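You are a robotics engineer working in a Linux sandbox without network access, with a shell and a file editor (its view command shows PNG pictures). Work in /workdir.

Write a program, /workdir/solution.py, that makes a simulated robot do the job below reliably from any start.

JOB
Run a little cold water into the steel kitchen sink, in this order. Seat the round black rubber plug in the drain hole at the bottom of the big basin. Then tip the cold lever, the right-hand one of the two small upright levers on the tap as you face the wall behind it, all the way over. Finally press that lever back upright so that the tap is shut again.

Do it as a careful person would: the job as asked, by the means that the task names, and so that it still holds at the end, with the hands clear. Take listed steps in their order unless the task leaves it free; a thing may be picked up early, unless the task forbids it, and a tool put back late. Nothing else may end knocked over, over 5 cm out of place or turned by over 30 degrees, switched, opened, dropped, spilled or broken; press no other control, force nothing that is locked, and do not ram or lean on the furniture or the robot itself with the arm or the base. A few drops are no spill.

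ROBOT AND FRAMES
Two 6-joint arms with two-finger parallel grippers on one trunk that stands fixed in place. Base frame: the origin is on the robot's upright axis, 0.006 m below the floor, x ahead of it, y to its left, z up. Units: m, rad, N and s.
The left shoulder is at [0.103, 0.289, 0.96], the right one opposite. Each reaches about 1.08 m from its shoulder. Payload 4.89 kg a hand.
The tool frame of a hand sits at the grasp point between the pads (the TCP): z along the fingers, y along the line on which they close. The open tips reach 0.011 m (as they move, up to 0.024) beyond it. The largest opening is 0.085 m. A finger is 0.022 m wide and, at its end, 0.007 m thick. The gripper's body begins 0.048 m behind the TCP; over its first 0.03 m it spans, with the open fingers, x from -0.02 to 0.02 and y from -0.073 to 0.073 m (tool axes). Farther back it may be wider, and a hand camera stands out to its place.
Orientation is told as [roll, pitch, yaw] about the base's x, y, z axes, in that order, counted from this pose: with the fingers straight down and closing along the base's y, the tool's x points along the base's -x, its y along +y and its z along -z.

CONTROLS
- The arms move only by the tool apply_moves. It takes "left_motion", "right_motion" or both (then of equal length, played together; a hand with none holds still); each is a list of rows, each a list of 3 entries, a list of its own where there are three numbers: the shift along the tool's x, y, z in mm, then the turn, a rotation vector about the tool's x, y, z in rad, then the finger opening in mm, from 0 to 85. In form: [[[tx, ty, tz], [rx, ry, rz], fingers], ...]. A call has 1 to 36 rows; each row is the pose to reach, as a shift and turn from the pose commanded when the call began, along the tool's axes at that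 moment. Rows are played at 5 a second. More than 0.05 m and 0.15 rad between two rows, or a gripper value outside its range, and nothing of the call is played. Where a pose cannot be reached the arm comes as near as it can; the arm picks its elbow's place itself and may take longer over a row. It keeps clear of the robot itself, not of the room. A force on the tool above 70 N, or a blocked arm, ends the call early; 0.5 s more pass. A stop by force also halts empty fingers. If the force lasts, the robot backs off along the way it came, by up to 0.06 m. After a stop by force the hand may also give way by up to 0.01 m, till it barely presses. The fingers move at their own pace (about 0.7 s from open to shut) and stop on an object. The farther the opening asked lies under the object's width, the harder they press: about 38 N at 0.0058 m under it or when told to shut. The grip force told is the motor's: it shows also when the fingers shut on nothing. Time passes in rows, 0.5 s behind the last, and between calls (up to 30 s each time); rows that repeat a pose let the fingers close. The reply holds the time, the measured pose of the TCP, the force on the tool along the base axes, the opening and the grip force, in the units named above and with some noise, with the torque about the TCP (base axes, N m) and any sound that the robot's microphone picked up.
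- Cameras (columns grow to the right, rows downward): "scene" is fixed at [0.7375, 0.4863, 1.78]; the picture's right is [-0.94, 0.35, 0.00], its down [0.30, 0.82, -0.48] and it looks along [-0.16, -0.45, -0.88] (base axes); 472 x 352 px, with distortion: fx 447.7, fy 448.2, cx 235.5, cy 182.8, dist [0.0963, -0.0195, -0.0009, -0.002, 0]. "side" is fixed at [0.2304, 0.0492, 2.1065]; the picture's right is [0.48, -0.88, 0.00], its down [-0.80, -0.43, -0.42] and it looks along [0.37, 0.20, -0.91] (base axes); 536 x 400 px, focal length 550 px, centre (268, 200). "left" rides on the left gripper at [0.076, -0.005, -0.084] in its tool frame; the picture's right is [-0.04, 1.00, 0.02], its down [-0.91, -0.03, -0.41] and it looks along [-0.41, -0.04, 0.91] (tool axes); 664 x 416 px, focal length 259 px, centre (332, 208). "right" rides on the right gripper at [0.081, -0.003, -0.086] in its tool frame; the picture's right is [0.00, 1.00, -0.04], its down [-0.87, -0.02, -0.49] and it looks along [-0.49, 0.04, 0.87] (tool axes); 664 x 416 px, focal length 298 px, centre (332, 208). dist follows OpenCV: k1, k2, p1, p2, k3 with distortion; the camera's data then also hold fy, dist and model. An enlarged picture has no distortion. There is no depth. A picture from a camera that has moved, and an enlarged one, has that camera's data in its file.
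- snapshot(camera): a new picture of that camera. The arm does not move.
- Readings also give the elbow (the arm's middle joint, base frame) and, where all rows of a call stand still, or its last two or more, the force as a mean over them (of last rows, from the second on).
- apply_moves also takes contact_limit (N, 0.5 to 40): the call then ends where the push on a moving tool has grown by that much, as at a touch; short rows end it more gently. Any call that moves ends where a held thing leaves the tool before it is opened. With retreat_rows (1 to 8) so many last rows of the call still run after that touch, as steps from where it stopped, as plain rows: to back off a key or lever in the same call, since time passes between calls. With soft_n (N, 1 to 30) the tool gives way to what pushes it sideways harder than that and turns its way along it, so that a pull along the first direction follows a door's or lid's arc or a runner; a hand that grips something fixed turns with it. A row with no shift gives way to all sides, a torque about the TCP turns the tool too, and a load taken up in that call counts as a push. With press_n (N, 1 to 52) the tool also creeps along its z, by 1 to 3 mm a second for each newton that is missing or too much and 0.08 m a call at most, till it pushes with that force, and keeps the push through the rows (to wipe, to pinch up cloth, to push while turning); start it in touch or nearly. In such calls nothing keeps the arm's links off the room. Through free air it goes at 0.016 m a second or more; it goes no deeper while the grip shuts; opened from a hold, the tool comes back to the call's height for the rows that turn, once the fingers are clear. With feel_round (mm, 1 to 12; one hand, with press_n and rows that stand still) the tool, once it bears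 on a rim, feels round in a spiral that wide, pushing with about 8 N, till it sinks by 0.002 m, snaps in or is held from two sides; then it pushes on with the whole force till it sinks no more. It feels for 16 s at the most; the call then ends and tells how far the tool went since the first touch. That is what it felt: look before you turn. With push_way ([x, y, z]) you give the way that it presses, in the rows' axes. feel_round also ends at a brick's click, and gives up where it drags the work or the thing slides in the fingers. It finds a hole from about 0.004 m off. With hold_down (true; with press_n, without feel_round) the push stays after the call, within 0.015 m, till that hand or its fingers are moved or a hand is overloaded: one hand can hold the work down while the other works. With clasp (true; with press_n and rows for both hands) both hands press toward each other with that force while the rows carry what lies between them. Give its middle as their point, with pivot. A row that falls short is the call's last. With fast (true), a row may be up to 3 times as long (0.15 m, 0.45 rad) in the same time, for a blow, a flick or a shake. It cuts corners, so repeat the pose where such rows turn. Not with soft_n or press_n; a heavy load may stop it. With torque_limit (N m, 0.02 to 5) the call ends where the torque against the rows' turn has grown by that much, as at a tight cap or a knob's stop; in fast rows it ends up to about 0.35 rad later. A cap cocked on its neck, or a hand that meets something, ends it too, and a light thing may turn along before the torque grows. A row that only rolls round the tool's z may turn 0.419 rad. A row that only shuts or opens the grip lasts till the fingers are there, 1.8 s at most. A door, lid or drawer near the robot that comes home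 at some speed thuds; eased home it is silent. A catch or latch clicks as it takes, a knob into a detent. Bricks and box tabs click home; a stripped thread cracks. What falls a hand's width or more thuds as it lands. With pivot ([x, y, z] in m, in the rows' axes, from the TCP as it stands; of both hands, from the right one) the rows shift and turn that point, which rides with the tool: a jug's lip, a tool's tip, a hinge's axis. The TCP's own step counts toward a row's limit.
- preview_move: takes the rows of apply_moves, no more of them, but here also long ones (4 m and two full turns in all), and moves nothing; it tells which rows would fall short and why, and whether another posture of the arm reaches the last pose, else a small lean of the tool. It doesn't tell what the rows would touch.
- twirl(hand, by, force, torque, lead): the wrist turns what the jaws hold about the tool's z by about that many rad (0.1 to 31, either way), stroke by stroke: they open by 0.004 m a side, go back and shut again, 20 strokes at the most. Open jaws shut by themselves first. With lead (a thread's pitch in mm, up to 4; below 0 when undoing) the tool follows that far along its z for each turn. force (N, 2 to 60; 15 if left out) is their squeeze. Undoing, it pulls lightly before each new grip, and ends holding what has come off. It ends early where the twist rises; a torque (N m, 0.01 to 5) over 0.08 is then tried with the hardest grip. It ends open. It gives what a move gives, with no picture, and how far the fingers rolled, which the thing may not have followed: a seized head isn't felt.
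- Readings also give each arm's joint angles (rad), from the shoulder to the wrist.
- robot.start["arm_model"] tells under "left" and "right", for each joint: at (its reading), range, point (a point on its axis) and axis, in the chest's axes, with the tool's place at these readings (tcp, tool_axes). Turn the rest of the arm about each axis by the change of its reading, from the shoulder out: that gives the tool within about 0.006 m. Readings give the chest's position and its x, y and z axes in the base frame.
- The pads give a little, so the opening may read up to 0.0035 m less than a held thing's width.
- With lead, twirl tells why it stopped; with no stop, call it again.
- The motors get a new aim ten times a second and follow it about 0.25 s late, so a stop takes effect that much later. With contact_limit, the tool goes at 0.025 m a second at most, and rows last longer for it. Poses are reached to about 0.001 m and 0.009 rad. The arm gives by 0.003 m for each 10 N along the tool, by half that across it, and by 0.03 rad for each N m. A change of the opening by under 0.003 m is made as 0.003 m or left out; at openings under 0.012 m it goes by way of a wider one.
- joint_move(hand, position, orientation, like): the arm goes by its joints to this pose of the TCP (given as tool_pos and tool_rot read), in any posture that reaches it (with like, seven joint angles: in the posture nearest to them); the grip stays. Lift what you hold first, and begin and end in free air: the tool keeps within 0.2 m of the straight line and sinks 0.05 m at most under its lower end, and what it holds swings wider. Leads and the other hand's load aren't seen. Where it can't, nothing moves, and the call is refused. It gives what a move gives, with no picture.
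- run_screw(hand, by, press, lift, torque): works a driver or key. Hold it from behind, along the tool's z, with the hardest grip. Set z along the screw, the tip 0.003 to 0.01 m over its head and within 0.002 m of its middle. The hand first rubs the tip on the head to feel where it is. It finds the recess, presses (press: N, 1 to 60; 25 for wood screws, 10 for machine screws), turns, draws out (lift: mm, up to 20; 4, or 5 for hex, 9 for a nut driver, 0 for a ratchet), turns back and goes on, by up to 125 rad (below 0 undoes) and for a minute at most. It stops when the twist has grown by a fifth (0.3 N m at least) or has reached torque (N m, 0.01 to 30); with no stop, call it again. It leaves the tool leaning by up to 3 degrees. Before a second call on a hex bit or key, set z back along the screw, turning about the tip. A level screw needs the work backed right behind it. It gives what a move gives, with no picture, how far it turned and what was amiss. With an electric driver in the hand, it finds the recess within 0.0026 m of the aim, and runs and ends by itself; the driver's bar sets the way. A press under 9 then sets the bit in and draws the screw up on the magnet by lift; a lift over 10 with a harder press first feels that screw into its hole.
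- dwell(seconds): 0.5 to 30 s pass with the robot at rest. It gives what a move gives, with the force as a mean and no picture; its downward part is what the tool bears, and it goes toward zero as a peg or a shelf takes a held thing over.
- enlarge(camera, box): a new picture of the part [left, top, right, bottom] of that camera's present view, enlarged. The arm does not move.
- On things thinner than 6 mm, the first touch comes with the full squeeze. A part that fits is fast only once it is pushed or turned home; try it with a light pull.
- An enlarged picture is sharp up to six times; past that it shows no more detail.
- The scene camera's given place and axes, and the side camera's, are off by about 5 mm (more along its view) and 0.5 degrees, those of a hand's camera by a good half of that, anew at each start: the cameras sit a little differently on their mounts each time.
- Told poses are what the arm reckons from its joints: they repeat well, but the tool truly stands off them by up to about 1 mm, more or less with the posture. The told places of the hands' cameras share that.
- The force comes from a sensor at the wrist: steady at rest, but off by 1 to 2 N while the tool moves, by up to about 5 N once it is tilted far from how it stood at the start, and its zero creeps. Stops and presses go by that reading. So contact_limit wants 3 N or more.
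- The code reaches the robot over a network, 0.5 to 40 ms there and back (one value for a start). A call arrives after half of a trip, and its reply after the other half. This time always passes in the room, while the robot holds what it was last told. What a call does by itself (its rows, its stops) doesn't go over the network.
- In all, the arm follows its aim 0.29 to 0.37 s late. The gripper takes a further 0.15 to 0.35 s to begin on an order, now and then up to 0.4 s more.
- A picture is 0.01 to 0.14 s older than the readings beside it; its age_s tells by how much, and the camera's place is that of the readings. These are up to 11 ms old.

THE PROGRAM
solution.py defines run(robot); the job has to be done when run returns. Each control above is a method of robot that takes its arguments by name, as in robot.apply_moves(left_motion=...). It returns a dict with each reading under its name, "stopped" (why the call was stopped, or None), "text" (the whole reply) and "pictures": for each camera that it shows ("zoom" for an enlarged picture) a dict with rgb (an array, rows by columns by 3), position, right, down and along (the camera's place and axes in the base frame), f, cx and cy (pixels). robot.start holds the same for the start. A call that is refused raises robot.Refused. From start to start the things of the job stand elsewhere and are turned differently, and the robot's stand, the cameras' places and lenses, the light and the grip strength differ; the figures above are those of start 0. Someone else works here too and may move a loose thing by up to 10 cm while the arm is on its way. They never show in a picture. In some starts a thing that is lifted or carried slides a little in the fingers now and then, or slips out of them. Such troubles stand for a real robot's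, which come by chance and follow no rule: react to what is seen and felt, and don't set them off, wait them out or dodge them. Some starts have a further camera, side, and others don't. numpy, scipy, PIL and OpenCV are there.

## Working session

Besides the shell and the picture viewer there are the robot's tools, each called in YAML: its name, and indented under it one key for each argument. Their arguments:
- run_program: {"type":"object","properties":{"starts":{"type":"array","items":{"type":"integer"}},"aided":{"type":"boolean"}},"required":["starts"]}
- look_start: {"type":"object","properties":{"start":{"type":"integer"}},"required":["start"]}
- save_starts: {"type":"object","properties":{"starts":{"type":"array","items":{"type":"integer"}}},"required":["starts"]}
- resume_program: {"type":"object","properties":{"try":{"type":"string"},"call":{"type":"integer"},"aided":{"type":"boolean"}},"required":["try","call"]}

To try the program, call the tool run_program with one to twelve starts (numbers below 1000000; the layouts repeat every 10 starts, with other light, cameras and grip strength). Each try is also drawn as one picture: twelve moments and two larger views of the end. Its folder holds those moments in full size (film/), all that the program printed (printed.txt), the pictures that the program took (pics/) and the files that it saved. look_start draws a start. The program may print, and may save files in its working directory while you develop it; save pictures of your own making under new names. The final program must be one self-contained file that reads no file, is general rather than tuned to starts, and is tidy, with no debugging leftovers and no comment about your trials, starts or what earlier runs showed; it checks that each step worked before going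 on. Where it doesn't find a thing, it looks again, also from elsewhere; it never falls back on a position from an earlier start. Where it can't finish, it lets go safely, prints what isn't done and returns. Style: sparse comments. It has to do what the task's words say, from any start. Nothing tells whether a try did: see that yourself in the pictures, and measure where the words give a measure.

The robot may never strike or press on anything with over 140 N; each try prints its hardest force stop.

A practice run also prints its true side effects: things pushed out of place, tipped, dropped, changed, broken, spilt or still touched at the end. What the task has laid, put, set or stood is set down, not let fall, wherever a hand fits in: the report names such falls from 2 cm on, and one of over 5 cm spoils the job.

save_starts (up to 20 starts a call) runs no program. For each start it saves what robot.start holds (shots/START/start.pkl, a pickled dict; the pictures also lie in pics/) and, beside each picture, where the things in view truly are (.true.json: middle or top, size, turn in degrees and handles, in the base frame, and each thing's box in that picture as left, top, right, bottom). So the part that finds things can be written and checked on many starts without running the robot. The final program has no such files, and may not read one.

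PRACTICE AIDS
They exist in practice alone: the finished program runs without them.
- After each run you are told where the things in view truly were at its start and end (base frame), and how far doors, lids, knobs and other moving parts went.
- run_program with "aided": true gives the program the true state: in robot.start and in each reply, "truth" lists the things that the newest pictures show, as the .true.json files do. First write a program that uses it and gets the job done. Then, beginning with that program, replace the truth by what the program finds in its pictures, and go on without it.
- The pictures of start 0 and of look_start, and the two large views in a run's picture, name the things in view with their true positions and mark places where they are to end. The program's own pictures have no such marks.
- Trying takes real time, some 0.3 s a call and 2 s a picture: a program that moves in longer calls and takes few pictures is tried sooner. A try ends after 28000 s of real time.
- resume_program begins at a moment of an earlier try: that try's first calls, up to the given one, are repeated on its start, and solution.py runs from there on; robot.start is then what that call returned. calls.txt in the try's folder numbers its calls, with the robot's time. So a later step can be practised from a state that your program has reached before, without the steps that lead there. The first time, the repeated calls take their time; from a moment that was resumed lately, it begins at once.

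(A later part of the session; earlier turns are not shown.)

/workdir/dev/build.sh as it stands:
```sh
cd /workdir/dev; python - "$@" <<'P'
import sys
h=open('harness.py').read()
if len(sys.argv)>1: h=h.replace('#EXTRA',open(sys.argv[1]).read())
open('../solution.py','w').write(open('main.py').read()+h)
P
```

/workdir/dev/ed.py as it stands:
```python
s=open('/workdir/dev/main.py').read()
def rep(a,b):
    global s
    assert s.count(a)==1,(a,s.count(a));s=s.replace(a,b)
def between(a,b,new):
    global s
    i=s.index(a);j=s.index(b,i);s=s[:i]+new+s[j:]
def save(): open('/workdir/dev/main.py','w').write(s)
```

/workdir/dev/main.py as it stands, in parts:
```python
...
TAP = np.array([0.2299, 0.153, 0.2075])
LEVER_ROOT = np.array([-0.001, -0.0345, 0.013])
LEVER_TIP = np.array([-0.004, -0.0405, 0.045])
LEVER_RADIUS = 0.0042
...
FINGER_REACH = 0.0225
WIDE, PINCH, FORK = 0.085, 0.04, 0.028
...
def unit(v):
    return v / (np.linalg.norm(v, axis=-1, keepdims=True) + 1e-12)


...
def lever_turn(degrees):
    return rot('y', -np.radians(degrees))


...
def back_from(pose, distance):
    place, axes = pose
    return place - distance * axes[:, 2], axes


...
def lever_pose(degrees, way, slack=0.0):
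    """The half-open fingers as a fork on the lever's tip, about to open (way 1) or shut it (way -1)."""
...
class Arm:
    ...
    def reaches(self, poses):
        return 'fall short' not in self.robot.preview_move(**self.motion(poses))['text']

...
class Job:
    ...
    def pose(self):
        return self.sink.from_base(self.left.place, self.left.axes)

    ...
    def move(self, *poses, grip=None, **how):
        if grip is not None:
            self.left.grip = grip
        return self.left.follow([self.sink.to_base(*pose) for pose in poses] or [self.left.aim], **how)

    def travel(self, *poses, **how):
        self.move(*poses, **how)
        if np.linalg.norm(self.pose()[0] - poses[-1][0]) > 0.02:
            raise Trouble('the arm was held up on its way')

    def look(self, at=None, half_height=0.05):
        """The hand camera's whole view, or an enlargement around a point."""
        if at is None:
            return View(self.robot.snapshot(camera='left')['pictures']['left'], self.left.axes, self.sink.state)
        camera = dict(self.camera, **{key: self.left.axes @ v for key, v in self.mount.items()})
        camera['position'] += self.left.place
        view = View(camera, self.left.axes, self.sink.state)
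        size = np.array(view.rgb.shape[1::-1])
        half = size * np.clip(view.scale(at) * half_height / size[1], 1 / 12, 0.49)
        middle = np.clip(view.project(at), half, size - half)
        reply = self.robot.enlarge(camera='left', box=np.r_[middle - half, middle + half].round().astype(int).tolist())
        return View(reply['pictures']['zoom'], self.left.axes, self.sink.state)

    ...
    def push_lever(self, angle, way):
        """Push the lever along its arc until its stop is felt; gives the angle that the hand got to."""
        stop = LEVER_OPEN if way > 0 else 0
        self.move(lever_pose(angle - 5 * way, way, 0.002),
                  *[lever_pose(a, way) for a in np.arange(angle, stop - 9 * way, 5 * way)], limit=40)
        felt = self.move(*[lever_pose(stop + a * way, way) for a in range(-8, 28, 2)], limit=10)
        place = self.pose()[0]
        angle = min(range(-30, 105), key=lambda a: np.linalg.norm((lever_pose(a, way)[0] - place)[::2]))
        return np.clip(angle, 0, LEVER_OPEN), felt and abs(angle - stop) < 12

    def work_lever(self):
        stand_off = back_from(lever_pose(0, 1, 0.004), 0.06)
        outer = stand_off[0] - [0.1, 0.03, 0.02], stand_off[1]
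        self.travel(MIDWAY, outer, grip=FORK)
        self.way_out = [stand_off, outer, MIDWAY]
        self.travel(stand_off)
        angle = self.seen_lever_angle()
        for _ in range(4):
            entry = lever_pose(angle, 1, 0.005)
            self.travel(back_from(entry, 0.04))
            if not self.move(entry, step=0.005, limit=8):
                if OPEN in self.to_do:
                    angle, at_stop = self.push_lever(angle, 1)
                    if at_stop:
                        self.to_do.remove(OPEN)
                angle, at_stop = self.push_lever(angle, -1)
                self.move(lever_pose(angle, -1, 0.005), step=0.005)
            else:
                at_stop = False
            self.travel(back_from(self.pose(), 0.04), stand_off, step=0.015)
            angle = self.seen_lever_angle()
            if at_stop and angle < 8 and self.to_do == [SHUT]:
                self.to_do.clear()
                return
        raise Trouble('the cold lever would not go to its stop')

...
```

run_program:
  starts: [1520,2631,3742,4853,5964,6075,7186,8297,9308,10419,11526,12632]

```text
start 1520: the program ran to its end; ended at 85 s after 67 calls; force stops 0; side effects: none; picture: runs/033_start1520/film.png
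truly, at the start (base frame, m): sink plug middle [0.546, 0.19, 0.902], turned 160.0 degrees; kitchen plug hole top [0.64, -0.055, 0.755], turned -85.0 degrees; cold tap lever middle [0.858, 0.085, 0.965], turned to 0.0 degrees (shut 0.0, open 75.0); kitchen tap spout middle [0.819, 0.071, 1.135], turned to 0.0 degrees (shut -35.0, open 20.0); back plate knob middle [0.349, 0.445, 0.867], turned to 0.0 degrees (shut 0.0, open 210.0); front plate knob middle [0.342, 0.524, 0.868], turned to 0.0 degrees (shut 0.0, open 210.0)
truly, at the end (base frame, m): sink plug middle [0.641, -0.056, 0.767], turned 167.0 degrees; kitchen plug hole top [0.64, -0.055, 0.755], turned -85.0 degrees; cold tap lever middle [0.858, 0.085, 0.965], turned to -0.0 degrees (shut 0.0, open 75.0); kitchen tap spout middle [0.819, 0.071, 1.135], turned to 0.0 degrees (shut -35.0, open 20.0); hot tap lever middle [0.853, 0.15, 0.965], turned to 0.0 degrees (shut 0.0, open 75.0); sponge middle [0.914, -0.088, 0.932]; dish brush middle [0.898, -0.198, 1.036], turned -86.0 degrees; dish cloth middle [0.931, 0.115, 0.918], its own corners [[0.852, 0.193, 0.911], [0.882, 0.021, 0.908], [0.99, 0.032, 0.925], [0.972, 0.211, 0.926]], 55% lying open
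truly, parts that move: cold tap lever turns from 0 (shut) to 75 (open) degrees: 0 at the start, 0 to 75 on the way, -0 at the end; kitchen tap spout turns from -35 (shut) to 20 (open) degrees: 0 at the start, 0 to 0 on the way, 0 at the end; back plate knob turns from 0 (shut) to 210 (open) degrees: 0 at the start, 0 to 0 on the way, 0 at the end; front plate knob turns from 0 (shut) to 210 (open) degrees: 0 at the start, 0 to 0 on the way, 0 at the end; hot tap lever turns from 0 (shut) to 75 (open) degrees: 0 at the start, 0 to 0 on the way, 0 at the end; sink cupboard door turns from 0 (shut) to 105 (open) degrees: 0 at the start, 0 to 0 on the way, 0 at the end

start 2631: the program ran to its end; ended at 77 s after 56 calls; force stops 0; side effects: none; picture: runs/033_start2631/film.png
truly, at the start (base frame, m): sink plug middle [0.588, 0.175, 0.901], turned -80.0 degrees; kitchen plug hole top [0.625, -0.095, 0.753], turned -97.0 degrees; cold tap lever middle [0.867, -0.002, 0.964], turned to 0.0 degrees (shut 0.0, open 75.0); kitchen tap spout middle [0.826, -0.008, 1.133], turned to 0.0 degrees (shut -35.0, open 20.0); back plate knob middle [0.44, 0.453, 0.866], turned to 0.0 degrees (shut 0.0, open 210.0); front plate knob middle [0.449, 0.532, 0.867], turned to 0.0 degrees (shut 0.0, open 210.0)
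truly, at the end (base frame, m): sink plug middle [0.625, -0.096, 0.766], turned -80.0 degrees; kitchen plug hole top [0.625, -0.095, 0.753], turned -97.0 degrees; cold tap lever middle [0.867, -0.002, 0.964], turned to -0.0 degrees (shut 0.0, open 75.0); kitchen tap spout middle [0.826, -0.008, 1.133], turned to 0.0 degrees (shut -35.0, open 20.0); hot tap lever middle [0.874, 0.063, 0.964], turned to 0.0 degrees (shut 0.0, open 75.0); microwave door middle [0.568, -0.565, 1.306], turned to 0.0 degrees (shut 0.0, open 96.0); sponge middle [0.886, -0.183, 0.931]; dish cloth middle [0.944, 0.013, 0.917], its own corners [[0.882, 0.105, 0.909], [0.876, -0.069, 0.907], [0.985, -0.081, 0.924], [1.003, 0.099, 0.925]], 55% lying open; dish brush middle [0.889, -0.296, 1.035], turned -65.0 degrees
truly, parts that move: cold tap lever turns from 0 (shut) to 75 (open) degrees: 0 at the start, 0 to 75 on the way, -0 at the end; kitchen tap spout turns from -35 (shut) to 20 (open) degrees: 0 at the start, 0 to 0 on the way, 0 at the end; back plate knob turns from 0 (shut) to 210 (open) degrees: 0 at the start, 0 to 0 on the way, 0 at the end; front plate knob turns from 0 (shut) to 210 (open) degrees: 0 at the start, 0 to 0 on the way, 0 at the end; hot tap lever turns from 0 (shut) to 75 (open) degrees: 0 at the start, 0 to 0 on the way, 0 at the end; sink cupboard door turns from 0 (shut) to 105 (open) degrees: 0 at the start, 0 to 0 on the way, 0 at the end; microwave door turns from 0 (shut) to 96 (open) degrees: 0 at the start, 0 to 0 on the way, 0 at the end

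start 3742: the program ran to its end; ended at 76 s after 51 calls; force stops 0; side effects: none; picture: runs/033_start3742/film.png
truly, at the start (base frame, m): sink plug middle [0.619, 0.095, 0.904], turned -164.0 degrees; kitchen plug hole top [0.665, -0.166, 0.756], turned -96.0 degrees; cold tap lever middle [0.906, -0.069, 0.967], turned to 0.0 degrees (shut 0.0, open 75.0); back plate knob middle [0.471, 0.378, 0.869], turned to 0.0 degrees (shut 0.0, open 210.0); kitchen tap spout middle [0.865, -0.076, 1.136], turned to 0.0 degrees (shut -35.0, open 20.0); hot tap lever middle [0.912, -0.005, 0.967], turned to 0.0 degrees (shut 0.0, open 75.0); front plate knob middle [0.479, 0.457, 0.87], turned to 0.0 degrees (shut 0.0, open 210.0); microwave door middle [0.617, -0.637, 1.309], turned to 0.0 degrees (shut 0.0, open 96.0)
truly, at the end (base frame, m): sink plug middle [0.663, -0.166, 0.769], turned -164.0 degrees; kitchen plug hole top [0.665, -0.166, 0.756], turned -96.0 degrees; cold tap lever middle [0.906, -0.069, 0.967], turned to -0.0 degrees (shut 0.0, open 75.0); kitchen tap spout middle [0.865, -0.076, 1.136], turned to 0.0 degrees (shut -35.0, open 20.0); hot tap lever middle [0.912, -0.005, 0.967], turned to 0.0 degrees (shut 0.0, open 75.0); microwave door middle [0.617, -0.637, 1.309], turned to 0.0 degrees (shut 0.0, open 96.0); sponge middle [0.928, -0.25, 0.934]; dish cloth middle [0.982, -0.053, 0.92], its own corners [[0.919, 0.038, 0.912], [0.916, -0.137, 0.91], [1.025, -0.146, 0.927], [1.04, 0.034, 0.928]], 55% lying open; dish brush middle [0.93, -0.364, 1.038], turned -71.0 degrees
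truly, parts that move: cold tap lever turns from 0 (shut) to 75 (open) degrees: 0 at the start, 0 to 75 on the way, -0 at the end; back plate knob turns from 0 (shut) to 210 (open) degrees: 0 at the start, 0 to 0 on the way, 0 at the end; kitchen tap spout turns from -35 (shut) to 20 (open) degrees: 0 at the start, 0 to 0 on the way, 0 at the end; hot tap lever turns from 0 (shut) to 75 (open) degrees: 0 at the start, 0 to 0 on the way, 0 at the end; front plate knob turns from 0 (shut) to 210 (open) degrees: 0 at the start, 0 to 0 on the way, 0 at the end; microwave door turns from 0 (shut) to 96 (open) degrees: 0 at the start, 0 to 0 on the way, 0 at the end; sink cupboard door turns from 0 (shut) to 105 (open) degrees: 0 at the start, 0 to 0 on the way, 0 at the end

start 4853: the program ran to its end; ended at 75 s after 52 calls; force stops 0; side effects: none; picture: runs/033_start4853/film.png
truly, at the start (base frame, m): sink plug middle [0.715, 0.129, 0.897], turned -94.0 degrees; kitchen plug hole top [0.632, -0.125, 0.75], turned -94.0 degrees; cold tap lever middle [0.869, -0.022, 0.96], turned to 0.0 degrees (shut 0.0, open 75.0); dish brush middle [0.826, -0.28, 1.031], turned -81.0 degrees; back plate knob middle [0.422, 0.414, 0.862], turned to 0.0 degrees (shut 0.0, open 210.0); kitchen tap spout middle [0.829, -0.029, 1.13], turned to 0.0 degrees (shut -35.0, open 20.0); front plate knob middle [0.428, 0.492, 0.863], turned to 0.0 degrees (shut 0.0, open 210.0); hot tap lever middle [0.874, 0.043, 0.96], turned to 0.0 degrees (shut 0.0, open 75.0); sponge middle [0.897, -0.201, 0.927]
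truly, at the end (base frame, m): sink plug middle [0.632, -0.126, 0.762], turned -95.0 degrees; kitchen plug hole top [0.632, -0.125, 0.75], turned -94.0 degrees; cold tap lever middle [0.869, -0.022, 0.96], turned to -0.0 degrees (shut 0.0, open 75.0); kitchen tap spout middle [0.829, -0.029, 1.13], turned to 0.0 degrees (shut -35.0, open 20.0); hot tap lever middle [0.874, 0.043, 0.96], turned to 0.0 degrees (shut 0.0, open 75.0); dish brush middle [0.826, -0.28, 1.031], turned -81.0 degrees; sponge middle [0.897, -0.201, 0.927]; dish cloth middle [0.946, -0.003, 0.913], its own corners [[0.88, 0.086, 0.906], [0.882, -0.089, 0.903], [0.991, -0.095, 0.921], [1.001, 0.085, 0.922]], 55% lying open
truly, parts that move: cold tap lever turns from 0 (shut) to 75 (open) degrees: 0 at the start, 0 to 75 on the way, -0 at the end; back plate knob turns from 0 (shut) to 210 (open) degrees: 0 at the start, 0 to 0 on the way, 0 at the end; kitchen tap spout turns from -35 (shut) to 20 (open) degrees: 0 at the start, 0 to 0 on the way, 0 at the end; front plate knob turns from 0 (shut) to 210 (open) degrees: 0 at the start, 0 to 0 on the way, 0 at the end; hot tap lever turns from 0 (shut) to 75 (open) degrees: 0 at the start, 0 to 0 on the way, 0 at the end; sink cupboard door turns from 0 (shut) to 105 (open) degrees: 0 at the start, 0 to 0 on the way, 0 at the end

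start 5964: the program ran to its end; ended at 76 s after 58 calls; force stops 0; side effects: none; picture: runs/033_start5964/film.png
truly, at the start (base frame, m): sink plug middle [0.691, 0.248, 0.889], turned 54.0 degrees; kitchen plug hole top [0.608, -0.007, 0.742], turned -94.0 degrees; cold tap lever middle [0.845, 0.096, 0.952], turned to 0.0 degrees (shut 0.0, open 75.0); kitchen tap spout middle [0.805, 0.089, 1.122], turned to 0.0 degrees (shut -35.0, open 20.0); hot tap lever middle [0.85, 0.161, 0.952], turned to 0.0 degrees (shut 0.0, open 75.0); dish brush middle [0.809, -0.184, 1.023], turned -133.0 degrees; microwave door middle [0.571, -0.479, 1.295], turned to 0.0 degrees (shut 0.0, open 96.0)
truly, at the end (base frame, m): sink plug middle [0.609, -0.007, 0.754], turned 55.0 degrees; kitchen plug hole top [0.608, -0.007, 0.742], turned -94.0 degrees; cold tap lever middle [0.845, 0.096, 0.952], turned to -0.0 degrees (shut 0.0, open 75.0); kitchen tap spout middle [0.805, 0.089, 1.122], turned to 0.0 degrees (shut -35.0, open 20.0); hot tap lever middle [0.85, 0.161, 0.952], turned to 0.0 degrees (shut 0.0, open 75.0); microwave door middle [0.571, -0.479, 1.295], turned to 0.0 degrees (shut 0.0, open 96.0); dish brush middle [0.809, -0.184, 1.023], turned -133.0 degrees; sponge middle [0.872, -0.083, 0.919]; dish cloth middle [0.922, 0.115, 0.905], its own corners [[0.856, 0.204, 0.898], [0.858, 0.03, 0.895], [0.967, 0.023, 0.913], [0.977, 0.203, 0.914]], 55% lying open
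truly, parts that move: cold tap lever turns from 0 (shut) to 75 (open) degrees: 0 at the start, 0 to 75 on the way, -0 at the end; kitchen tap spout turns from -35 (shut) to 20 (open) degrees: 0 at the start, 0 to 0 on the way, 0 at the end; hot tap lever turns from 0 (shut) to 75 (open) degrees: 0 at the start, 0 to 0 on the way, 0 at the end; microwave door turns from 0 (shut) to 96 (open) degrees: 0 at the start, 0 to 0 on the way, 0 at the end; sink cupboard door turns from 0 (shut) to 105 (open) degrees: 0 at the start, 0 to 0 on the way, 0 at the end

start 6075: the program ran to its end; ended at 76 s after 58 calls; force stops 0; side effects: none; picture: runs/033_start6075/film.png
truly, at the start (base frame, m): sink plug middle [0.704, 0.167, 0.89], turned 94.0 degrees; kitchen plug hole top [0.614, -0.088, 0.743], turned -90.0 degrees; cold tap lever middle [0.844, 0.03, 0.953], turned to 0.0 degrees (shut 0.0, open 75.0); kitchen tap spout middle [0.804, 0.02, 1.123], turned to 0.0 degrees (shut -35.0, open 20.0); dish brush middle [0.86, -0.261, 1.024], turned -93.0 degrees; back plate knob middle [0.371, 0.436, 0.855], turned to 0.0 degrees (shut 0.0, open 210.0); hot tap lever middle [0.845, 0.095, 0.953], turned to 0.0 degrees (shut 0.0, open 75.0); sponge middle [0.883, -0.147, 0.92]; front plate knob middle [0.371, 0.515, 0.856], turned to 0.0 degrees (shut 0.0, open 210.0)
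truly, at the end (base frame, m): sink plug middle [0.614, -0.089, 0.755], turned 92.0 degrees; kitchen plug hole top [0.614, -0.088, 0.743], turned -90.0 degrees; cold tap lever middle [0.844, 0.03, 0.953], turned to -0.0 degrees (shut 0.0, open 75.0); kitchen tap spout middle [0.804, 0.02, 1.123], turned to 0.0 degrees (shut -35.0, open 20.0); hot tap lever middle [0.845, 0.095, 0.953], turned to 0.0 degrees (shut 0.0, open 75.0); sponge middle [0.883, -0.147, 0.92]; dish cloth middle [0.919, 0.054, 0.906], its own corners [[0.847, 0.138, 0.899], [0.861, -0.036, 0.896], [0.97, -0.035, 0.914], [0.969, 0.145, 0.914]], 55% lying open; dish brush middle [0.86, -0.261, 1.024], turned -93.0 degrees
truly, parts that move: cold tap lever turns from 0 (shut) to 75 (open) degrees: 0 at the start, 0 to 75 on the way, -0 at the end; kitchen tap spout turns from -35 (shut) to 20 (open) degrees: 0 at the start, 0 to 0 on the way, 0 at the end; back plate knob turns from 0 (shut) to 210 (open) degrees: 0 at the start, 0 to 0 on the way, 0 at the end; hot tap lever turns from 0 (shut) to 75 (open) degrees: 0 at the start, 0 to 0 on the way, 0 at the end; front plate knob turns from 0 (shut) to 210 (open) degrees: 0 at the start, 0 to 0 on the way, 0 at the end; sink cupboard door turns from 0 (shut) to 105 (open) degrees: 0 at the start, 0 to 0 on the way, 0 at the end

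start 7186: the program ran to its end; ended at 75 s after 52 calls; force stops 0; side effects: none; picture: runs/033_start7186/film.png
truly, at the start (base frame, m): sink plug middle [0.676, 0.481, 0.903], turned 167.0 degrees; kitchen plug hole top [0.659, 0.216, 0.755], turned -83.0 degrees; cold tap lever middle [0.873, 0.363, 0.966], turned to 0.0 degrees (shut 0.0, open 75.0); back plate knob middle [0.353, 0.707, 0.868], turned to 0.0 degrees (shut 0.0, open 210.0); front plate knob middle [0.343, 0.785, 0.869], turned to 0.0 degrees (shut 0.0, open 210.0); kitchen tap spout middle [0.835, 0.348, 1.135], turned to 0.0 degrees (shut -35.0, open 20.0)
truly, at the end (base frame, m): sink plug middle [0.66, 0.216, 0.768], turned 167.0 degrees; kitchen plug hole top [0.659, 0.216, 0.755], turned -83.0 degrees; cold tap lever middle [0.873, 0.363, 0.966], turned to -0.0 degrees (shut 0.0, open 75.0); kitchen tap spout middle [0.835, 0.348, 1.135], turned to -0.0 degrees (shut -35.0, open 20.0); hot tap lever middle [0.865, 0.427, 0.966], turned to 0.0 degrees (shut 0.0, open 75.0); sponge middle [0.934, 0.191, 0.933]; dish cloth middle [0.945, 0.395, 0.919], its own corners [[0.863, 0.47, 0.911], [0.898, 0.299, 0.909], [1.006, 0.314, 0.926], [0.982, 0.492, 0.927]], 55% lying open; dish brush middle [0.994, 0.115, 1.037], turned -95.0 degrees
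truly, parts that move: cold tap lever turns from 0 (shut) to 75 (open) degrees: 0 at the start, 0 to 75 on the way, -0 at the end; back plate knob turns from 0 (shut) to 210 (open) degrees: 0 at the start, 0 to 0 on the way, 0 at the end; front plate knob turns from 0 (shut) to 210 (open) degrees: 0 at the start, 0 to 0 on the way, 0 at the end; kitchen tap spout turns from -35 (shut) to 20 (open) degrees: 0 at the start, 0 to 0 on the way, -0 at the end; hot tap lever turns from 0 (shut) to 75 (open) degrees: 0 at the start, 0 to 0 on the way, 0 at the end; sink cupboard door turns from 0 (shut) to 105 (open) degrees: 0 at the start, 0 to 0 on the way, 0 at the end

start 8297: the program ran to its end; ended at 76 s after 51 calls; force stops 0; side effects: none; picture: runs/033_start8297/film.png
truly, at the start (base frame, m): sink plug middle [0.75, 0.096, 0.897], turned -83.0 degrees; kitchen plug hole top [0.69, -0.164, 0.75], turned -92.0 degrees; cold tap lever middle [0.924, -0.053, 0.96], turned to 0.0 degrees (shut 0.0, open 75.0); back plate knob middle [0.464, 0.369, 0.862], turned to 0.0 degrees (shut 0.0, open 210.0); kitchen tap spout middle [0.884, -0.061, 1.13], turned to 0.0 degrees (shut -35.0, open 20.0); dish brush middle [0.933, -0.337, 1.031], turned -86.0 degrees
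truly, at the end (base frame, m): sink plug middle [0.691, -0.164, 0.762], turned -83.0 degrees; kitchen plug hole top [0.69, -0.164, 0.75], turned -92.0 degrees; cold tap lever middle [0.924, -0.053, 0.96], turned to -0.0 degrees (shut 0.0, open 75.0); kitchen tap spout middle [0.884, -0.061, 1.13], turned to 0.0 degrees (shut -35.0, open 20.0); hot tap lever middle [0.927, 0.012, 0.96], turned to 0.0 degrees (shut 0.0, open 75.0); microwave door middle [0.669, -0.637, 1.303], turned to 0.0 degrees (shut 0.0, open 96.0); sponge middle [0.957, -0.231, 0.927]; dish brush middle [0.933, -0.337, 1.031], turned -86.0 degrees; dish cloth middle [1.0, -0.032, 0.913], its own corners [[0.931, 0.055, 0.906], [0.939, -0.119, 0.903], [1.048, -0.122, 0.921], [1.053, 0.058, 0.921]], 55% lying open
truly, parts that move: cold tap lever turns from 0 (shut) to 75 (open) degrees: 0 at the start, 0 to 75 on the way, -0 at the end; back plate knob turns from 0 (shut) to 210 (open) degrees: 0 at the start, 0 to 0 on the way, 0 at the end; kitchen tap spout turns from -35 (shut) to 20 (open) degrees: 0 at the start, 0 to 0 on the way, 0 at the end; microwave door turns from 0 (shut) to 96 (open) degrees: 0 at the start, 0 to 0 on the way, 0 at the end; hot tap lever turns from 0 (shut) to 75 (open) degrees: 0 at the start, 0 to 0 on the way, 0 at the end; sink cupboard door turns from 0 (shut) to 105 (open) degrees: 0 at the start, 0 to 0 on the way, 0 at the end

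start 9308: the program ran to its end; ended at 75 s after 52 calls; force stops 0; side effects: none; picture: runs/033_start9308/film.png
truly, at the start (base frame, m): sink plug middle [0.785, 0.111, 0.894], turned -73.0 degrees; kitchen plug hole top [0.75, -0.134, 0.746], turned -97.0 degrees; cold tap lever middle [0.992, -0.042, 0.957], turned to 0.0 degrees (shut 0.0, open 75.0)
truly, at the end (base frame, m): sink plug middle [0.751, -0.134, 0.759], turned -73.0 degrees; kitchen plug hole top [0.75, -0.134, 0.746], turned -97.0 degrees; cold tap lever middle [0.992, -0.042, 0.957], turned to -0.0 degrees (shut 0.0, open 75.0); kitchen tap spout middle [0.952, -0.048, 1.126], turned to -0.0 degrees (shut -35.0, open 20.0); hot tap lever middle [1.0, 0.022, 0.957], turned to 0.0 degrees (shut 0.0, open 75.0); sponge middle [1.011, -0.223, 0.924]; dish cloth middle [1.07, -0.028, 0.91], its own corners [[1.008, 0.064, 0.902], [1.002, -0.11, 0.9], [1.11, -0.122, 0.917], [1.13, 0.057, 0.918]], 55% lying open; dish brush middle [1.019, -0.329, 1.028], turned -98.0 degrees
truly, parts that move: cold tap lever turns from 0 (shut) to 75 (open) degrees: 0 at the start, 0 to 75 on the way, -0 at the end; kitchen tap spout turns from -35 (shut) to 20 (open) degrees: 0 at the start, 0 to 0 on the way, -0 at the end; hot tap lever turns from 0 (shut) to 75 (open) degrees: 0 at the start, 0 to 0 on the way, 0 at the end; sink cupboard door turns from 0 (shut) to 105 (open) degrees: 0 at the start, 0 to 0 on the way, 0 at the end; back plate knob turns from 0 (shut) to 210 (open) degrees: 0 at the start, 0 to 0 on the way, 0 at the end; front plate knob turns from 0 (shut) to 210 (open) degrees: 0 at the start, 0 to 0 on the way, 0 at the end

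start 10419: the program ran to its end; ended at 76 s after 52 calls; force stops 0; side effects: none; picture: runs/033_start10419/film.png
truly, at the start (base frame, m): sink plug middle [0.55, 0.229, 0.902], turned -81.0 degrees; kitchen plug hole top [0.615, -0.038, 0.754], turned -93.0 degrees; cold tap lever middle [0.85, 0.072, 0.965], turned to 0.0 degrees (shut 0.0, open 75.0); back plate knob middle [0.393, 0.496, 0.867], turned to 0.0 degrees (shut 0.0, open 210.0); microwave door middle [0.592, -0.51, 1.307], turned to 0.0 degrees (shut 0.0, open 96.0); front plate knob middle [0.396, 0.575, 0.868], turned to 0.0 degrees (shut 0.0, open 210.0); kitchen tap spout middle [0.81, 0.064, 1.134], turned to 0.0 degrees (shut -35.0, open 20.0); hot tap lever middle [0.853, 0.137, 0.965], turned to 0.0 degrees (shut 0.0, open 75.0); dish brush middle [0.853, -0.217, 1.036], turned -97.0 degrees
truly, at the end (base frame, m): sink plug middle [0.615, -0.038, 0.767], turned -81.0 degrees; kitchen plug hole top [0.615, -0.038, 0.754], turned -93.0 degrees; cold tap lever middle [0.85, 0.072, 0.965], turned to -0.0 degrees (shut 0.0, open 75.0); kitchen tap spout middle [0.81, 0.064, 1.134], turned to 0.0 degrees (shut -35.0, open 20.0); hot tap lever middle [0.853, 0.137, 0.965], turned to 0.0 degrees (shut 0.0, open 75.0); microwave door middle [0.592, -0.51, 1.307], turned to 0.0 degrees (shut 0.0, open 96.0); sponge middle [0.882, -0.107, 0.932]; dish cloth middle [0.926, 0.092, 0.918], its own corners [[0.857, 0.18, 0.91], [0.864, 0.006, 0.908], [0.973, 0.002, 0.925], [0.979, 0.182, 0.926]], 55% lying open; dish brush middle [0.853, -0.217, 1.036], turned -97.0 degrees
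truly, parts that move: cold tap lever turns from 0 (shut) to 75 (open) degrees: 0 at the start, 0 to 75 on the way, -0 at the end; back plate knob turns from 0 (shut) to 210 (open) degrees: 0 at the start, 0 to 0 on the way, 0 at the end; microwave door turns from 0 (shut) to 96 (open) degrees: 0 at the start, 0 to 0 on the way, 0 at the end; front plate knob turns from 0 (shut) to 210 (open) degrees: 0 at the start, 0 to 0 on the way, 0 at the end; kitchen tap spout turns from -35 (shut) to 20 (open) degrees: 0 at the start, 0 to 0 on the way, 0 at the end; hot tap lever turns from 0 (shut) to 75 (open) degrees: 0 at the start, 0 to 0 on the way, 0 at the end; sink cupboard door turns from 0 (shut) to 105 (open) degrees: 0 at the start, 0 to 0 on the way, 0 at the end

start 11526: the program ran to its end; ended at 77 s after 51 calls; force stops 0; side effects: none; picture: runs/033_start11526/film.png
truly, at the start (base frame, m): sink plug middle [0.768, 0.139, 0.895], turned 167.0 degrees; kitchen plug hole top [0.751, -0.126, 0.748], turned -83.0 degrees; cold tap lever middle [0.965, 0.021, 0.958], turned to 0.0 degrees (shut 0.0, open 75.0); back plate knob middle [0.444, 0.365, 0.86], turned to 0.0 degrees (shut 0.0, open 210.0); front plate knob middle [0.435, 0.443, 0.862], turned to 0.0 degrees (shut 0.0, open 210.0)
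truly, at the end (base frame, m): sink plug middle [0.751, -0.126, 0.76], turned 167.0 degrees; kitchen plug hole top [0.751, -0.126, 0.748], turned -83.0 degrees; cold tap lever middle [0.965, 0.021, 0.958], turned to -0.0 degrees (shut 0.0, open 75.0); kitchen tap spout middle [0.926, 0.006, 1.128], turned to 0.0 degrees (shut -35.0, open 20.0); hot tap lever middle [0.957, 0.086, 0.958], turned to 0.0 degrees (shut 0.0, open 75.0); sponge middle [1.025, -0.15, 0.925]; dish cloth middle [1.036, 0.053, 0.912], its own corners [[0.954, 0.128, 0.904], [0.99, -0.042, 0.902], [1.098, -0.028, 0.919], [1.074, 0.151, 0.92]], 55% lying open; dish brush middle [1.085, -0.227, 1.029], turned -95.0 degrees
truly, parts that move: cold tap lever turns from 0 (shut) to 75 (open) degrees: 0 at the start, 0 to 75 on the way, -0 at the end; back plate knob turns from 0 (shut) to 210 (open) degrees: 0 at the start, 0 to 0 on the way, 0 at the end; front plate knob turns from 0 (shut) to 210 (open) degrees: 0 at the start, 0 to 0 on the way, 0 at the end; kitchen tap spout turns from -35 (shut) to 20 (open) degrees: 0 at the start, 0 to 0 on the way, 0 at the end; hot tap lever turns from 0 (shut) to 75 (open) degrees: 0 at the start, 0 to 0 on the way, 0 at the end; sink cupboard door turns from 0 (shut) to 105 (open) degrees: 0 at the start, 0 to 0 on the way, 0 at the end

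start 12632: the program ran to its end; ended at 76 s after 52 calls; force stops 0; side effects: none; picture: runs/033_start12632/film.png
truly, at the start (base frame, m): sink plug middle [0.569, 0.1, 0.897], turned -164.0 degrees; kitchen plug hole top [0.615, -0.162, 0.75], turned -96.0 degrees; cold tap lever middle [0.856, -0.065, 0.96], turned to 0.0 degrees (shut 0.0, open 75.0); kitchen tap spout middle [0.815, -0.071, 1.13], turned to 0.0 degrees (shut -35.0, open 20.0); back plate knob middle [0.421, 0.383, 0.862], turned to 0.0 degrees (shut 0.0, open 210.0); hot tap lever middle [0.862, 0.0, 0.96], turned to 0.0 degrees (shut 0.0, open 75.0); front plate knob middle [0.429, 0.462, 0.863], turned to 0.0 degrees (shut 0.0, open 210.0); dish brush middle [0.88, -0.359, 1.031], turned -71.0 degrees
truly, at the end (base frame, m): sink plug middle [0.614, -0.162, 0.762], turned -164.0 degrees; kitchen plug hole top [0.615, -0.162, 0.75], turned -96.0 degrees; cold tap lever middle [0.856, -0.065, 0.96], turned to -0.0 degrees (shut 0.0, open 75.0); kitchen tap spout middle [0.815, -0.071, 1.13], turned to 0.0 degrees (shut -35.0, open 20.0); hot tap lever middle [0.862, 0.0, 0.96], turned to 0.0 degrees (shut 0.0, open 75.0); sponge middle [0.878, -0.245, 0.927]; dish cloth middle [0.933, -0.048, 0.913], its own corners [[0.869, 0.043, 0.906], [0.867, -0.132, 0.903], [0.975, -0.141, 0.92], [0.99, 0.038, 0.921]], 55% lying open; dish brush middle [0.88, -0.359, 1.031], turned -71.0 degrees
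truly, parts that move: cold tap lever turns from 0 (shut) to 75 (open) degrees: 0 at the start, 0 to 75 on the way, -0 at the end; kitchen tap spout turns from -35 (shut) to 20 (open) degrees: 0 at the start, 0 to 0 on the way, 0 at the end; back plate knob turns from 0 (shut) to 210 (open) degrees: 0 at the start, 0 to 0 on the way, 0 at the end; hot tap lever turns from 0 (shut) to 75 (open) degrees: 0 at the start, 0 to 0 on the way, 0 at the end; front plate knob turns from 0 (shut) to 210 (open) degrees: 0 at the start, 0 to 0 on the way, 0 at the end; sink cupboard door turns from 0 (shut) to 105 (open) degrees: 0 at the start, 0 to 0 on the way, 0 at the end
```

```bash
cd /workdir && for s in 1520 2631 5964 6075; do echo $s; sed -n 20,54p runs/033_start$s/calls.txt | sed 's/apply_moves/M/;s/preview_move/p/;s/enlarge/Z/;s/snapshot/S/;s/ s / /' | tr '\n' ';'; echo; done; cat runs/033_*/printed.txt; python - <<'E'
import cv2,numpy as np,glob
rows=[]
for s in (1520,2631,5964,6075):
    F=[f for f in sorted(glob.glob(f'runs/033_start{s}/pics/*.png')) if '/000' not in f][6:-3]
    ims=[]
    for l in F[:10]:
        im=cv2.resize(cv2.imread(l)[::-1,::-1].copy(),None,fx=.42,fy=.42,interpolation=cv2.INTER_AREA)
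        im=(255*(im/255.)**.7).astype(np.uint8)
        cv2.putText(im,f'{s} '+l[-12:-4],(3,14),0,.45,(0,255,255));ims.append(im)
    while len(ims)%5: ims.append(0*ims[0])
    rows+=[np.hstack(ims[i:i+5]) for i in range(0,len(ims),5)]
cv2.imwrite('dev/s.png',np.vstack(rows))
E
```

```text
1520
20 19.3 p;21 21.2 M;22 21.2 S;23 21.6 Z;24 21.9 p;25 21.9 p;26 23.4 M;27 23.4 Z;28 23.6 p;29 24.6 M;30 24.7 Z;31 27.6 M;32 29.0 M;33 30.4 M;34 32.8 M;35 32.8 p;36 34.2 M;37 34.2 S;38 34.6 Z;39 34.8 p;40 34.9 p;41 36.5 M;42 36.5 Z;43 36.7 p;44 37.7 M;45 37.7 Z;46 40.5 M;47 41.7 M;48 45.9 M;49 50.9 M;50 51.7 M;51 52.9 M;52 53.9 M;53 53.9 Z;54 59.0 M;
2631
20 19.3 p;21 21.1 M;22 21.1 S;23 21.4 Z;24 21.6 p;25 21.6 p;26 23.2 M;27 23.2 Z;28 23.4 p;29 24.4 M;30 24.4 Z;31 27.6 M;32 28.9 M;33 33.3 M;34 38.4 M;35 39.2 M;36 40.4 M;37 41.4 M;38 41.4 Z;39 46.5 M;40 47.6 M;41 47.6 Z;42 48.5 M;43 51.2 M;44 52.8 M;45 52.8 Z;46 53.9 M;47 56.1 M;48 59.7 M;49 63.0 M;50 67.1 M;51 70.0 M;52 71.0 M;53 72.4 M;54 72.4 Z;
5964
20 19.4 p;21 21.2 M;22 21.2 S;23 21.6 Z;24 21.9 p;25 21.9 p;26 23.8 M;27 23.8 Z;28 24.0 p;29 25.1 M;30 25.1 Z;31 25.3 p;32 26.2 M;33 26.2 Z;34 26.4 p;35 27.2 M;36 27.2 Z;37 30.5 M;38 31.9 M;39 36.2 M;40 41.1 M;41 41.9 M;42 43.6 M;43 44.6 M;44 44.6 Z;45 49.8 M;46 51.0 M;47 51.1 Z;48 52.0 M;49 54.3 M;50 58.0 M;51 61.2 M;52 65.4 M;53 68.3 M;54 69.4 M;
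6075
20 19.5 p;21 21.5 M;22 21.5 S;23 21.9 Z;24 22.2 p;25 22.2 p;26 23.7 M;27 23.7 Z;28 23.9 p;29 24.9 M;30 24.9 Z;31 25.1 p;32 26.0 M;33 26.0 Z;34 26.2 p;35 27.1 M;36 27.1 Z;37 30.3 M;38 31.8 M;39 36.1 M;40 41.1 M;41 42.0 M;42 43.4 M;43 44.5 M;44 44.5 Z;45 49.7 M;46 51.0 M;47 51.0 Z;48 52.0 M;49 54.4 M;50 58.1 M;51 61.5 M;52 65.7 M;53 68.6 M;54 69.7 M;
```

View /workdir/dev/s.png

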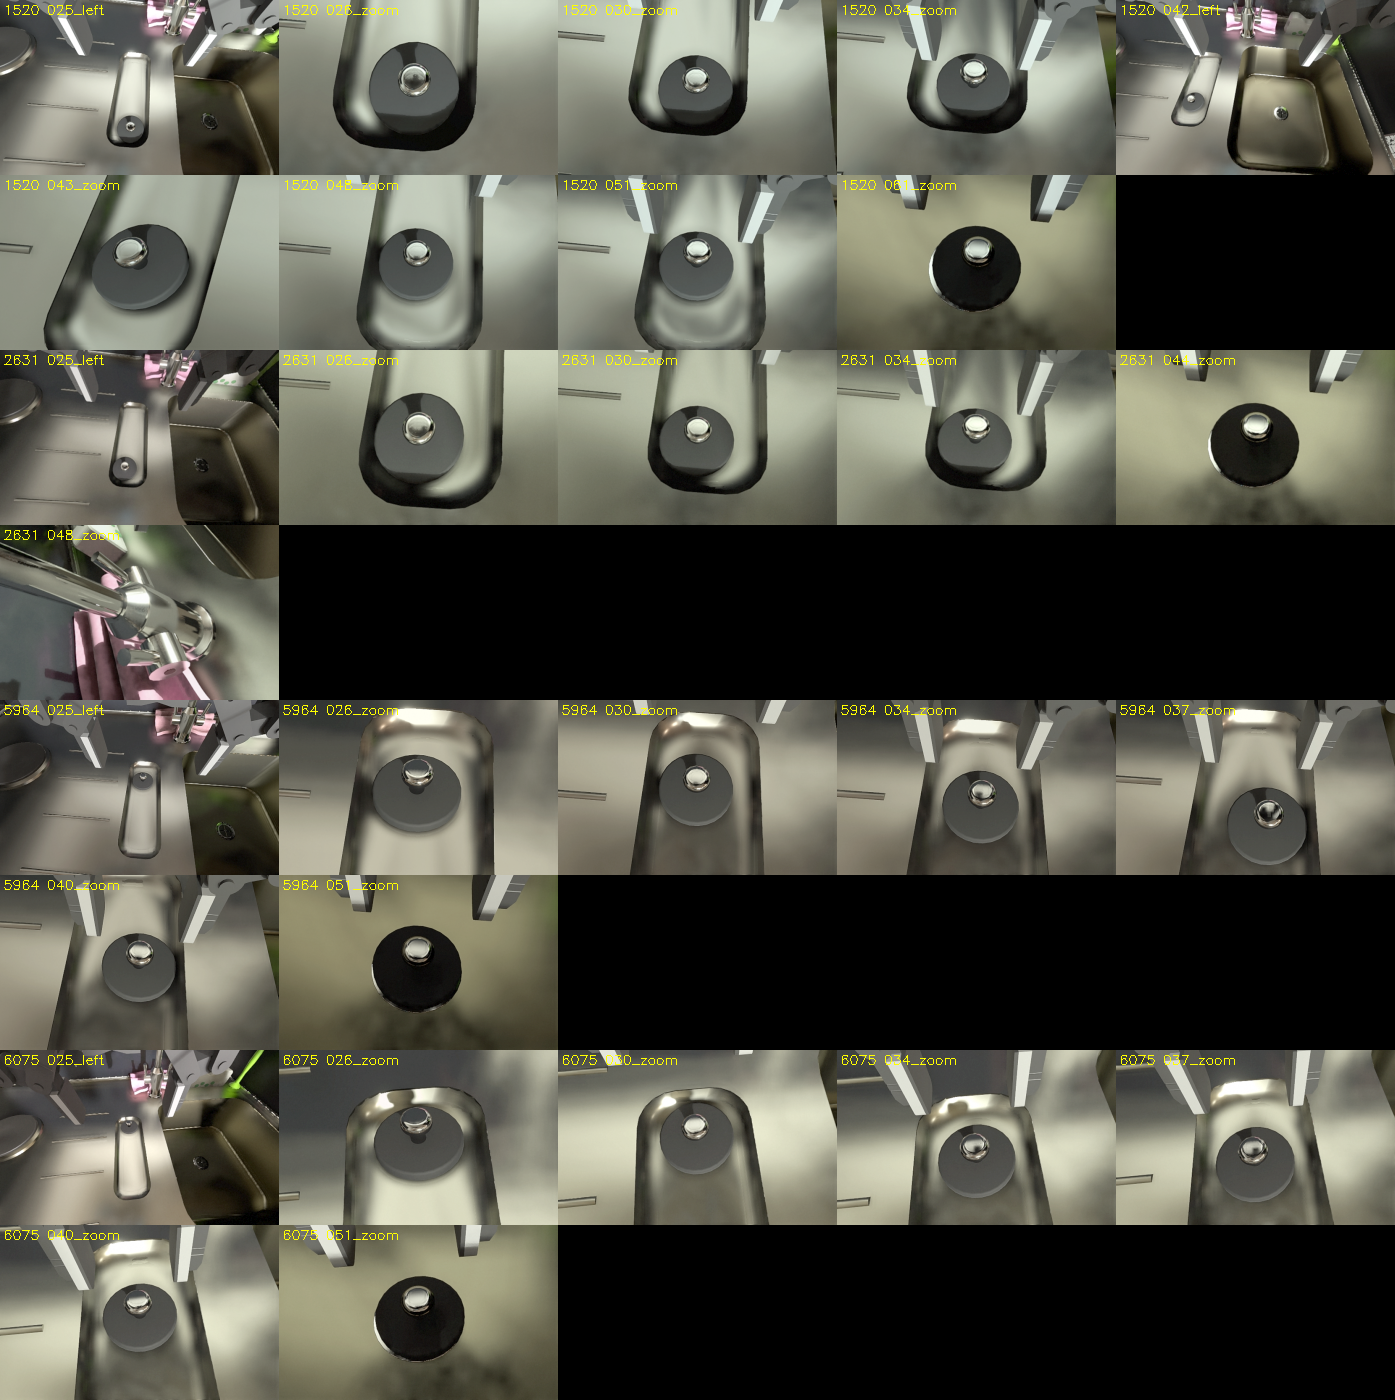

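```bash
cd /workdir/dev && cat > t12.py <<'E'
from main import *
def gap(pose,deg=0):
    p,R=pose;out=[]
    a,b=(TAP+lever_turn(deg)@q for q in(LEVER_ROOT,LEVER_TIP));u=unit(b-a);L=np.linalg.norm(b-a)
    for s in(1,-1):
        P=p+np.array([[x,s*(FORK/2+t),z] for x in np.linspace(-.011,.011,23) for t in(0,.007) for z in np.linspace(-.01,FINGER_REACH,30)])@R.T
        h=(P-a)@u;r=np.linalg.norm(P-a-np.outer(h,u),axis=1)-LEVER_RADIUS
        d=np.where(h>L,np.hypot(np.maximum(r,0),h-L),r);out.append(round(1000*d.min(),1))
    return out
print('upper/lower finger to lever, mm')
print('entry now',gap(lever_pose(0,1,.005)),' next pose now',gap(lever_pose(-5,1,.002)))
print('entry new',gap(back_from(lever_pose(0,1,.005),.003)),' next pose new',gap(lever_pose(0,1,.002)))
E
python t12.py; python - <<'E'
from ed import *
rep("lever_pose(angle - 5 * way, way, 0.002)","lever_pose(max(angle - 5 * way, 0), way, 0.002)")
rep('''            entry = lever_pose(angle, 1, 0.005)
            self.travel(back_from(entry, 0.04))
            if not self.move(entry, step=0.005, limit=8):
''','''            entry = back_from(lever_pose(angle, 1, 0.005), 0.003)
            self.travel(back_from(entry, 0.035))
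            self.move(entry, step=0.005, limit=8)
            if np.linalg.norm(self.pose()[0] - entry[0]) < 0.004:
''')
rep('''        for _ in range(4):
            entry''','''        for _ in range(6):
            entry''')
save()
E
sh build.sh
```

```text
upper/lower finger to lever, mm
entry now [np.float64(5.0), np.float64(-0.3)]  next pose now [np.float64(4.2), np.float64(-1.9)]
entry new [np.float64(5.0), np.float64(2.0)]  next pose new [np.float64(2.0), np.float64(1.7)]
```

run_program:
  starts: [2631,416,82]
  aided: true

```text
start 2631: the program ran to its end; ended at 74 s after 52 calls; force stops 0; side effects: none; picture: runs/034_start2631/film.png
truly, at the start (base frame, m): sink plug middle [0.588, 0.175, 0.901], turned -80.0 degrees; kitchen plug hole top [0.625, -0.095, 0.753], turned -97.0 degrees; cold tap lever middle [0.867, -0.002, 0.964], turned to 0.0 degrees (shut 0.0, open 75.0); kitchen tap spout middle [0.826, -0.008, 1.133], turned to 0.0 degrees (shut -35.0, open 20.0); back plate knob middle [0.44, 0.453, 0.866], turned to 0.0 degrees (shut 0.0, open 210.0); front plate knob middle [0.449, 0.532, 0.867], turned to 0.0 degrees (shut 0.0, open 210.0)
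truly, at the end (base frame, m): sink plug middle [0.624, -0.095, 0.766], turned -81.0 degrees; kitchen plug hole top [0.625, -0.095, 0.753], turned -97.0 degrees; cold tap lever middle [0.867, -0.002, 0.964], turned to -0.0 degrees (shut 0.0, open 75.0); kitchen tap spout middle [0.826, -0.008, 1.133], turned to 0.0 degrees (shut -35.0, open 20.0); hot tap lever middle [0.874, 0.063, 0.964], turned to 0.0 degrees (shut 0.0, open 75.0); microwave door middle [0.568, -0.565, 1.306], turned to 0.0 degrees (shut 0.0, open 96.0); sponge middle [0.886, -0.183, 0.931]; dish cloth middle [0.944, 0.013, 0.917], its own corners [[0.882, 0.105, 0.909], [0.876, -0.069, 0.907], [0.985, -0.081, 0.924], [1.003, 0.099, 0.925]], 55% lying open; dish brush middle [0.889, -0.296, 1.035], turned -65.0 degrees
truly, parts that move: cold tap lever turns from 0 (shut) to 75 (open) degrees: 0 at the start, 0 to 75 on the way, -0 at the end; kitchen tap spout turns from -35 (shut) to 20 (open) degrees: 0 at the start, 0 to 0 on the way, 0 at the end; back plate knob turns from 0 (shut) to 210 (open) degrees: 0 at the start, 0 to 0 on the way, 0 at the end; front plate knob turns from 0 (shut) to 210 (open) degrees: 0 at the start, 0 to 0 on the way, 0 at the end; hot tap lever turns from 0 (shut) to 75 (open) degrees: 0 at the start, 0 to 0 on the way, 0 at the end; sink cupboard door turns from 0 (shut) to 105 (open) degrees: 0 at the start, 0 to 0 on the way, 0 at the end; microwave door turns from 0 (shut) to 96 (open) degrees: 0 at the start, 0 to 0 on the way, 0 at the end

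start 416: the program ran to its end; ended at 74 s after 52 calls; force stops 0; side effects: none; picture: runs/034_start416/film.png
truly, at the start (base frame, m): sink plug middle [0.712, 0.183, 0.906], turned 167.0 degrees; kitchen plug hole top [0.695, -0.082, 0.758], turned -83.0 degrees; cold tap lever middle [0.909, 0.065, 0.968], turned to 0.0 degrees (shut 0.0, open 75.0); kitchen tap spout middle [0.87, 0.05, 1.138], turned to 0.0 degrees (shut -35.0, open 20.0); back plate knob middle [0.389, 0.409, 0.871], turned to 0.0 degrees (shut 0.0, open 210.0); hot tap lever middle [0.901, 0.129, 0.968], turned to 0.0 degrees (shut 0.0, open 75.0); front plate knob middle [0.379, 0.487, 0.872], turned to 0.0 degrees (shut 0.0, open 210.0)
truly, at the end (base frame, m): sink plug middle [0.697, -0.082, 0.771], turned 167.0 degrees; kitchen plug hole top [0.695, -0.082, 0.758], turned -83.0 degrees; cold tap lever middle [0.909, 0.065, 0.968], turned to 0.0 degrees (shut 0.0, open 75.0); kitchen tap spout middle [0.87, 0.05, 1.138], turned to 0.0 degrees (shut -35.0, open 20.0); hot tap lever middle [0.901, 0.129, 0.968], turned to 0.0 degrees (shut 0.0, open 75.0); sponge middle [0.97, -0.107, 0.936]; dish cloth middle [0.98, 0.097, 0.922], its own corners [[0.899, 0.172, 0.914], [0.934, 0.001, 0.912], [1.042, 0.015, 0.929], [1.018, 0.194, 0.93]], 55% lying open; dish brush middle [1.03, -0.183, 1.04], turned -95.0 degrees
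truly, parts that move: cold tap lever turns from 0 (shut) to 75 (open) degrees: 0 at the start, 0 to 75 on the way, 0 at the end; kitchen tap spout turns from -35 (shut) to 20 (open) degrees: 0 at the start, 0 to 0 on the way, 0 at the end; back plate knob turns from 0 (shut) to 210 (open) degrees: 0 at the start, 0 to 0 on the way, 0 at the end; hot tap lever turns from 0 (shut) to 75 (open) degrees: 0 at the start, 0 to 0 on the way, 0 at the end; front plate knob turns from 0 (shut) to 210 (open) degrees: 0 at the start, 0 to 0 on the way, 0 at the end; sink cupboard door turns from 0 (shut) to 105 (open) degrees: 0 at the start, 0 to 0 on the way, 0 at the end

start 82: the program ran to its end; ended at 77 s after 51 calls; force stops 0; side effects: none; picture: runs/034_start82/film.png
truly, at the start (base frame, m): sink plug middle [0.569, 0.1, 0.896], turned -164.0 degrees; kitchen plug hole top [0.615, -0.161, 0.749], turned -96.0 degrees; cold tap lever middle [0.856, -0.064, 0.959], turned to 0.0 degrees (shut 0.0, open 75.0); back plate knob middle [0.421, 0.383, 0.862], turned to 0.0 degrees (shut 0.0, open 210.0); front plate knob middle [0.429, 0.462, 0.862], turned to 0.0 degrees (shut 0.0, open 210.0); kitchen tap spout middle [0.815, -0.071, 1.129], turned to 0.0 degrees (shut -35.0, open 20.0); dish brush middle [0.88, -0.358, 1.031], turned -71.0 degrees; hot tap lever middle [0.862, 0.001, 0.959], turned to 0.0 degrees (shut 0.0, open 75.0)
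truly, at the end (base frame, m): sink plug middle [0.613, -0.162, 0.761], turned -164.0 degrees; kitchen plug hole top [0.615, -0.161, 0.749], turned -96.0 degrees; cold tap lever middle [0.856, -0.064, 0.959], turned to -0.0 degrees (shut 0.0, open 75.0); kitchen tap spout middle [0.815, -0.071, 1.129], turned to 0.0 degrees (shut -35.0, open 20.0); hot tap lever middle [0.862, 0.001, 0.959], turned to 0.0 degrees (shut 0.0, open 75.0); sponge middle [0.878, -0.245, 0.926]; dish cloth middle [0.933, -0.048, 0.913], its own corners [[0.869, 0.043, 0.905], [0.867, -0.132, 0.903], [0.975, -0.141, 0.92], [0.99, 0.039, 0.921]], 55% lying open; dish brush middle [0.88, -0.358, 1.031], turned -71.0 degrees
truly, parts that move: cold tap lever turns from 0 (shut) to 75 (open) degrees: 0 at the start, 0 to 75 on the way, -0 at the end; back plate knob turns from 0 (shut) to 210 (open) degrees: 0 at the start, 0 to 0 on the way, 0 at the end; front plate knob turns from 0 (shut) to 210 (open) degrees: 0 at the start, 0 to 0 on the way, 0 at the end; kitchen tap spout turns from -35 (shut) to 20 (open) degrees: 0 at the start, 0 to 0 on the way, 0 at the end; hot tap lever turns from 0 (shut) to 75 (open) degrees: 0 at the start, 0 to 0 on the way, 0 at the end; sink cupboard door turns from 0 (shut) to 105 (open) degrees: 0 at the start, 0 to 0 on the way, 0 at the end
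```

```bash
cd /workdir && for s in 2631 416 82; do grep -E "lever" runs/034_start$s/log.txt | sed -n '3,5p;8p;11p;14p' | cut -c1-100; echo; done; cp dev/main.py solution.py; grep -cE "truth|_log|pickle" solution.py; awk 'length>120' solution.py
```

```text
STEP seen_lever_angle 0 0.0
  50.7 work_lever l [0.1887 0.1293 0.2782] F [0.3, -0.3, 0.4] 0.0276  
  52.9 work_lever l [0.2128 0.1182 0.2558] F [0.4, -0.4, 1.4] 0.0276  
STEP push_lever (np.int64(75), True) 
STEP push_lever (np.int64(0), True) 
STEP seen_lever_angle 0 -0.0

STEP seen_lever_angle 0 0.0
  50.1 work_lever l [0.1884 0.1289 0.2778] F [3.1, -3.3, 1.2] 0.0276  
  52.2 work_lever l [0.2125 0.1175 0.256 ] F [3.1, -3.3, 1.2] 0.0276  
STEP push_lever (np.int64(75), True) 
STEP push_lever (np.int64(0), True) 
STEP seen_lever_angle 0 0.0

STEP seen_lever_angle 0 0.0
  51.9 work_lever l [0.1875 0.1294 0.2795] F [1.4, -0.7, -1.3] 0.0284  
  54.3 work_lever l [0.2123 0.1184 0.2568] F [1.4, -1.3, -0.8] 0.0284  
STEP push_lever (np.int64(75), True) 
STEP push_lever (np.int64(0), True) 
STEP seen_lever_angle 0 -0.0

0
```

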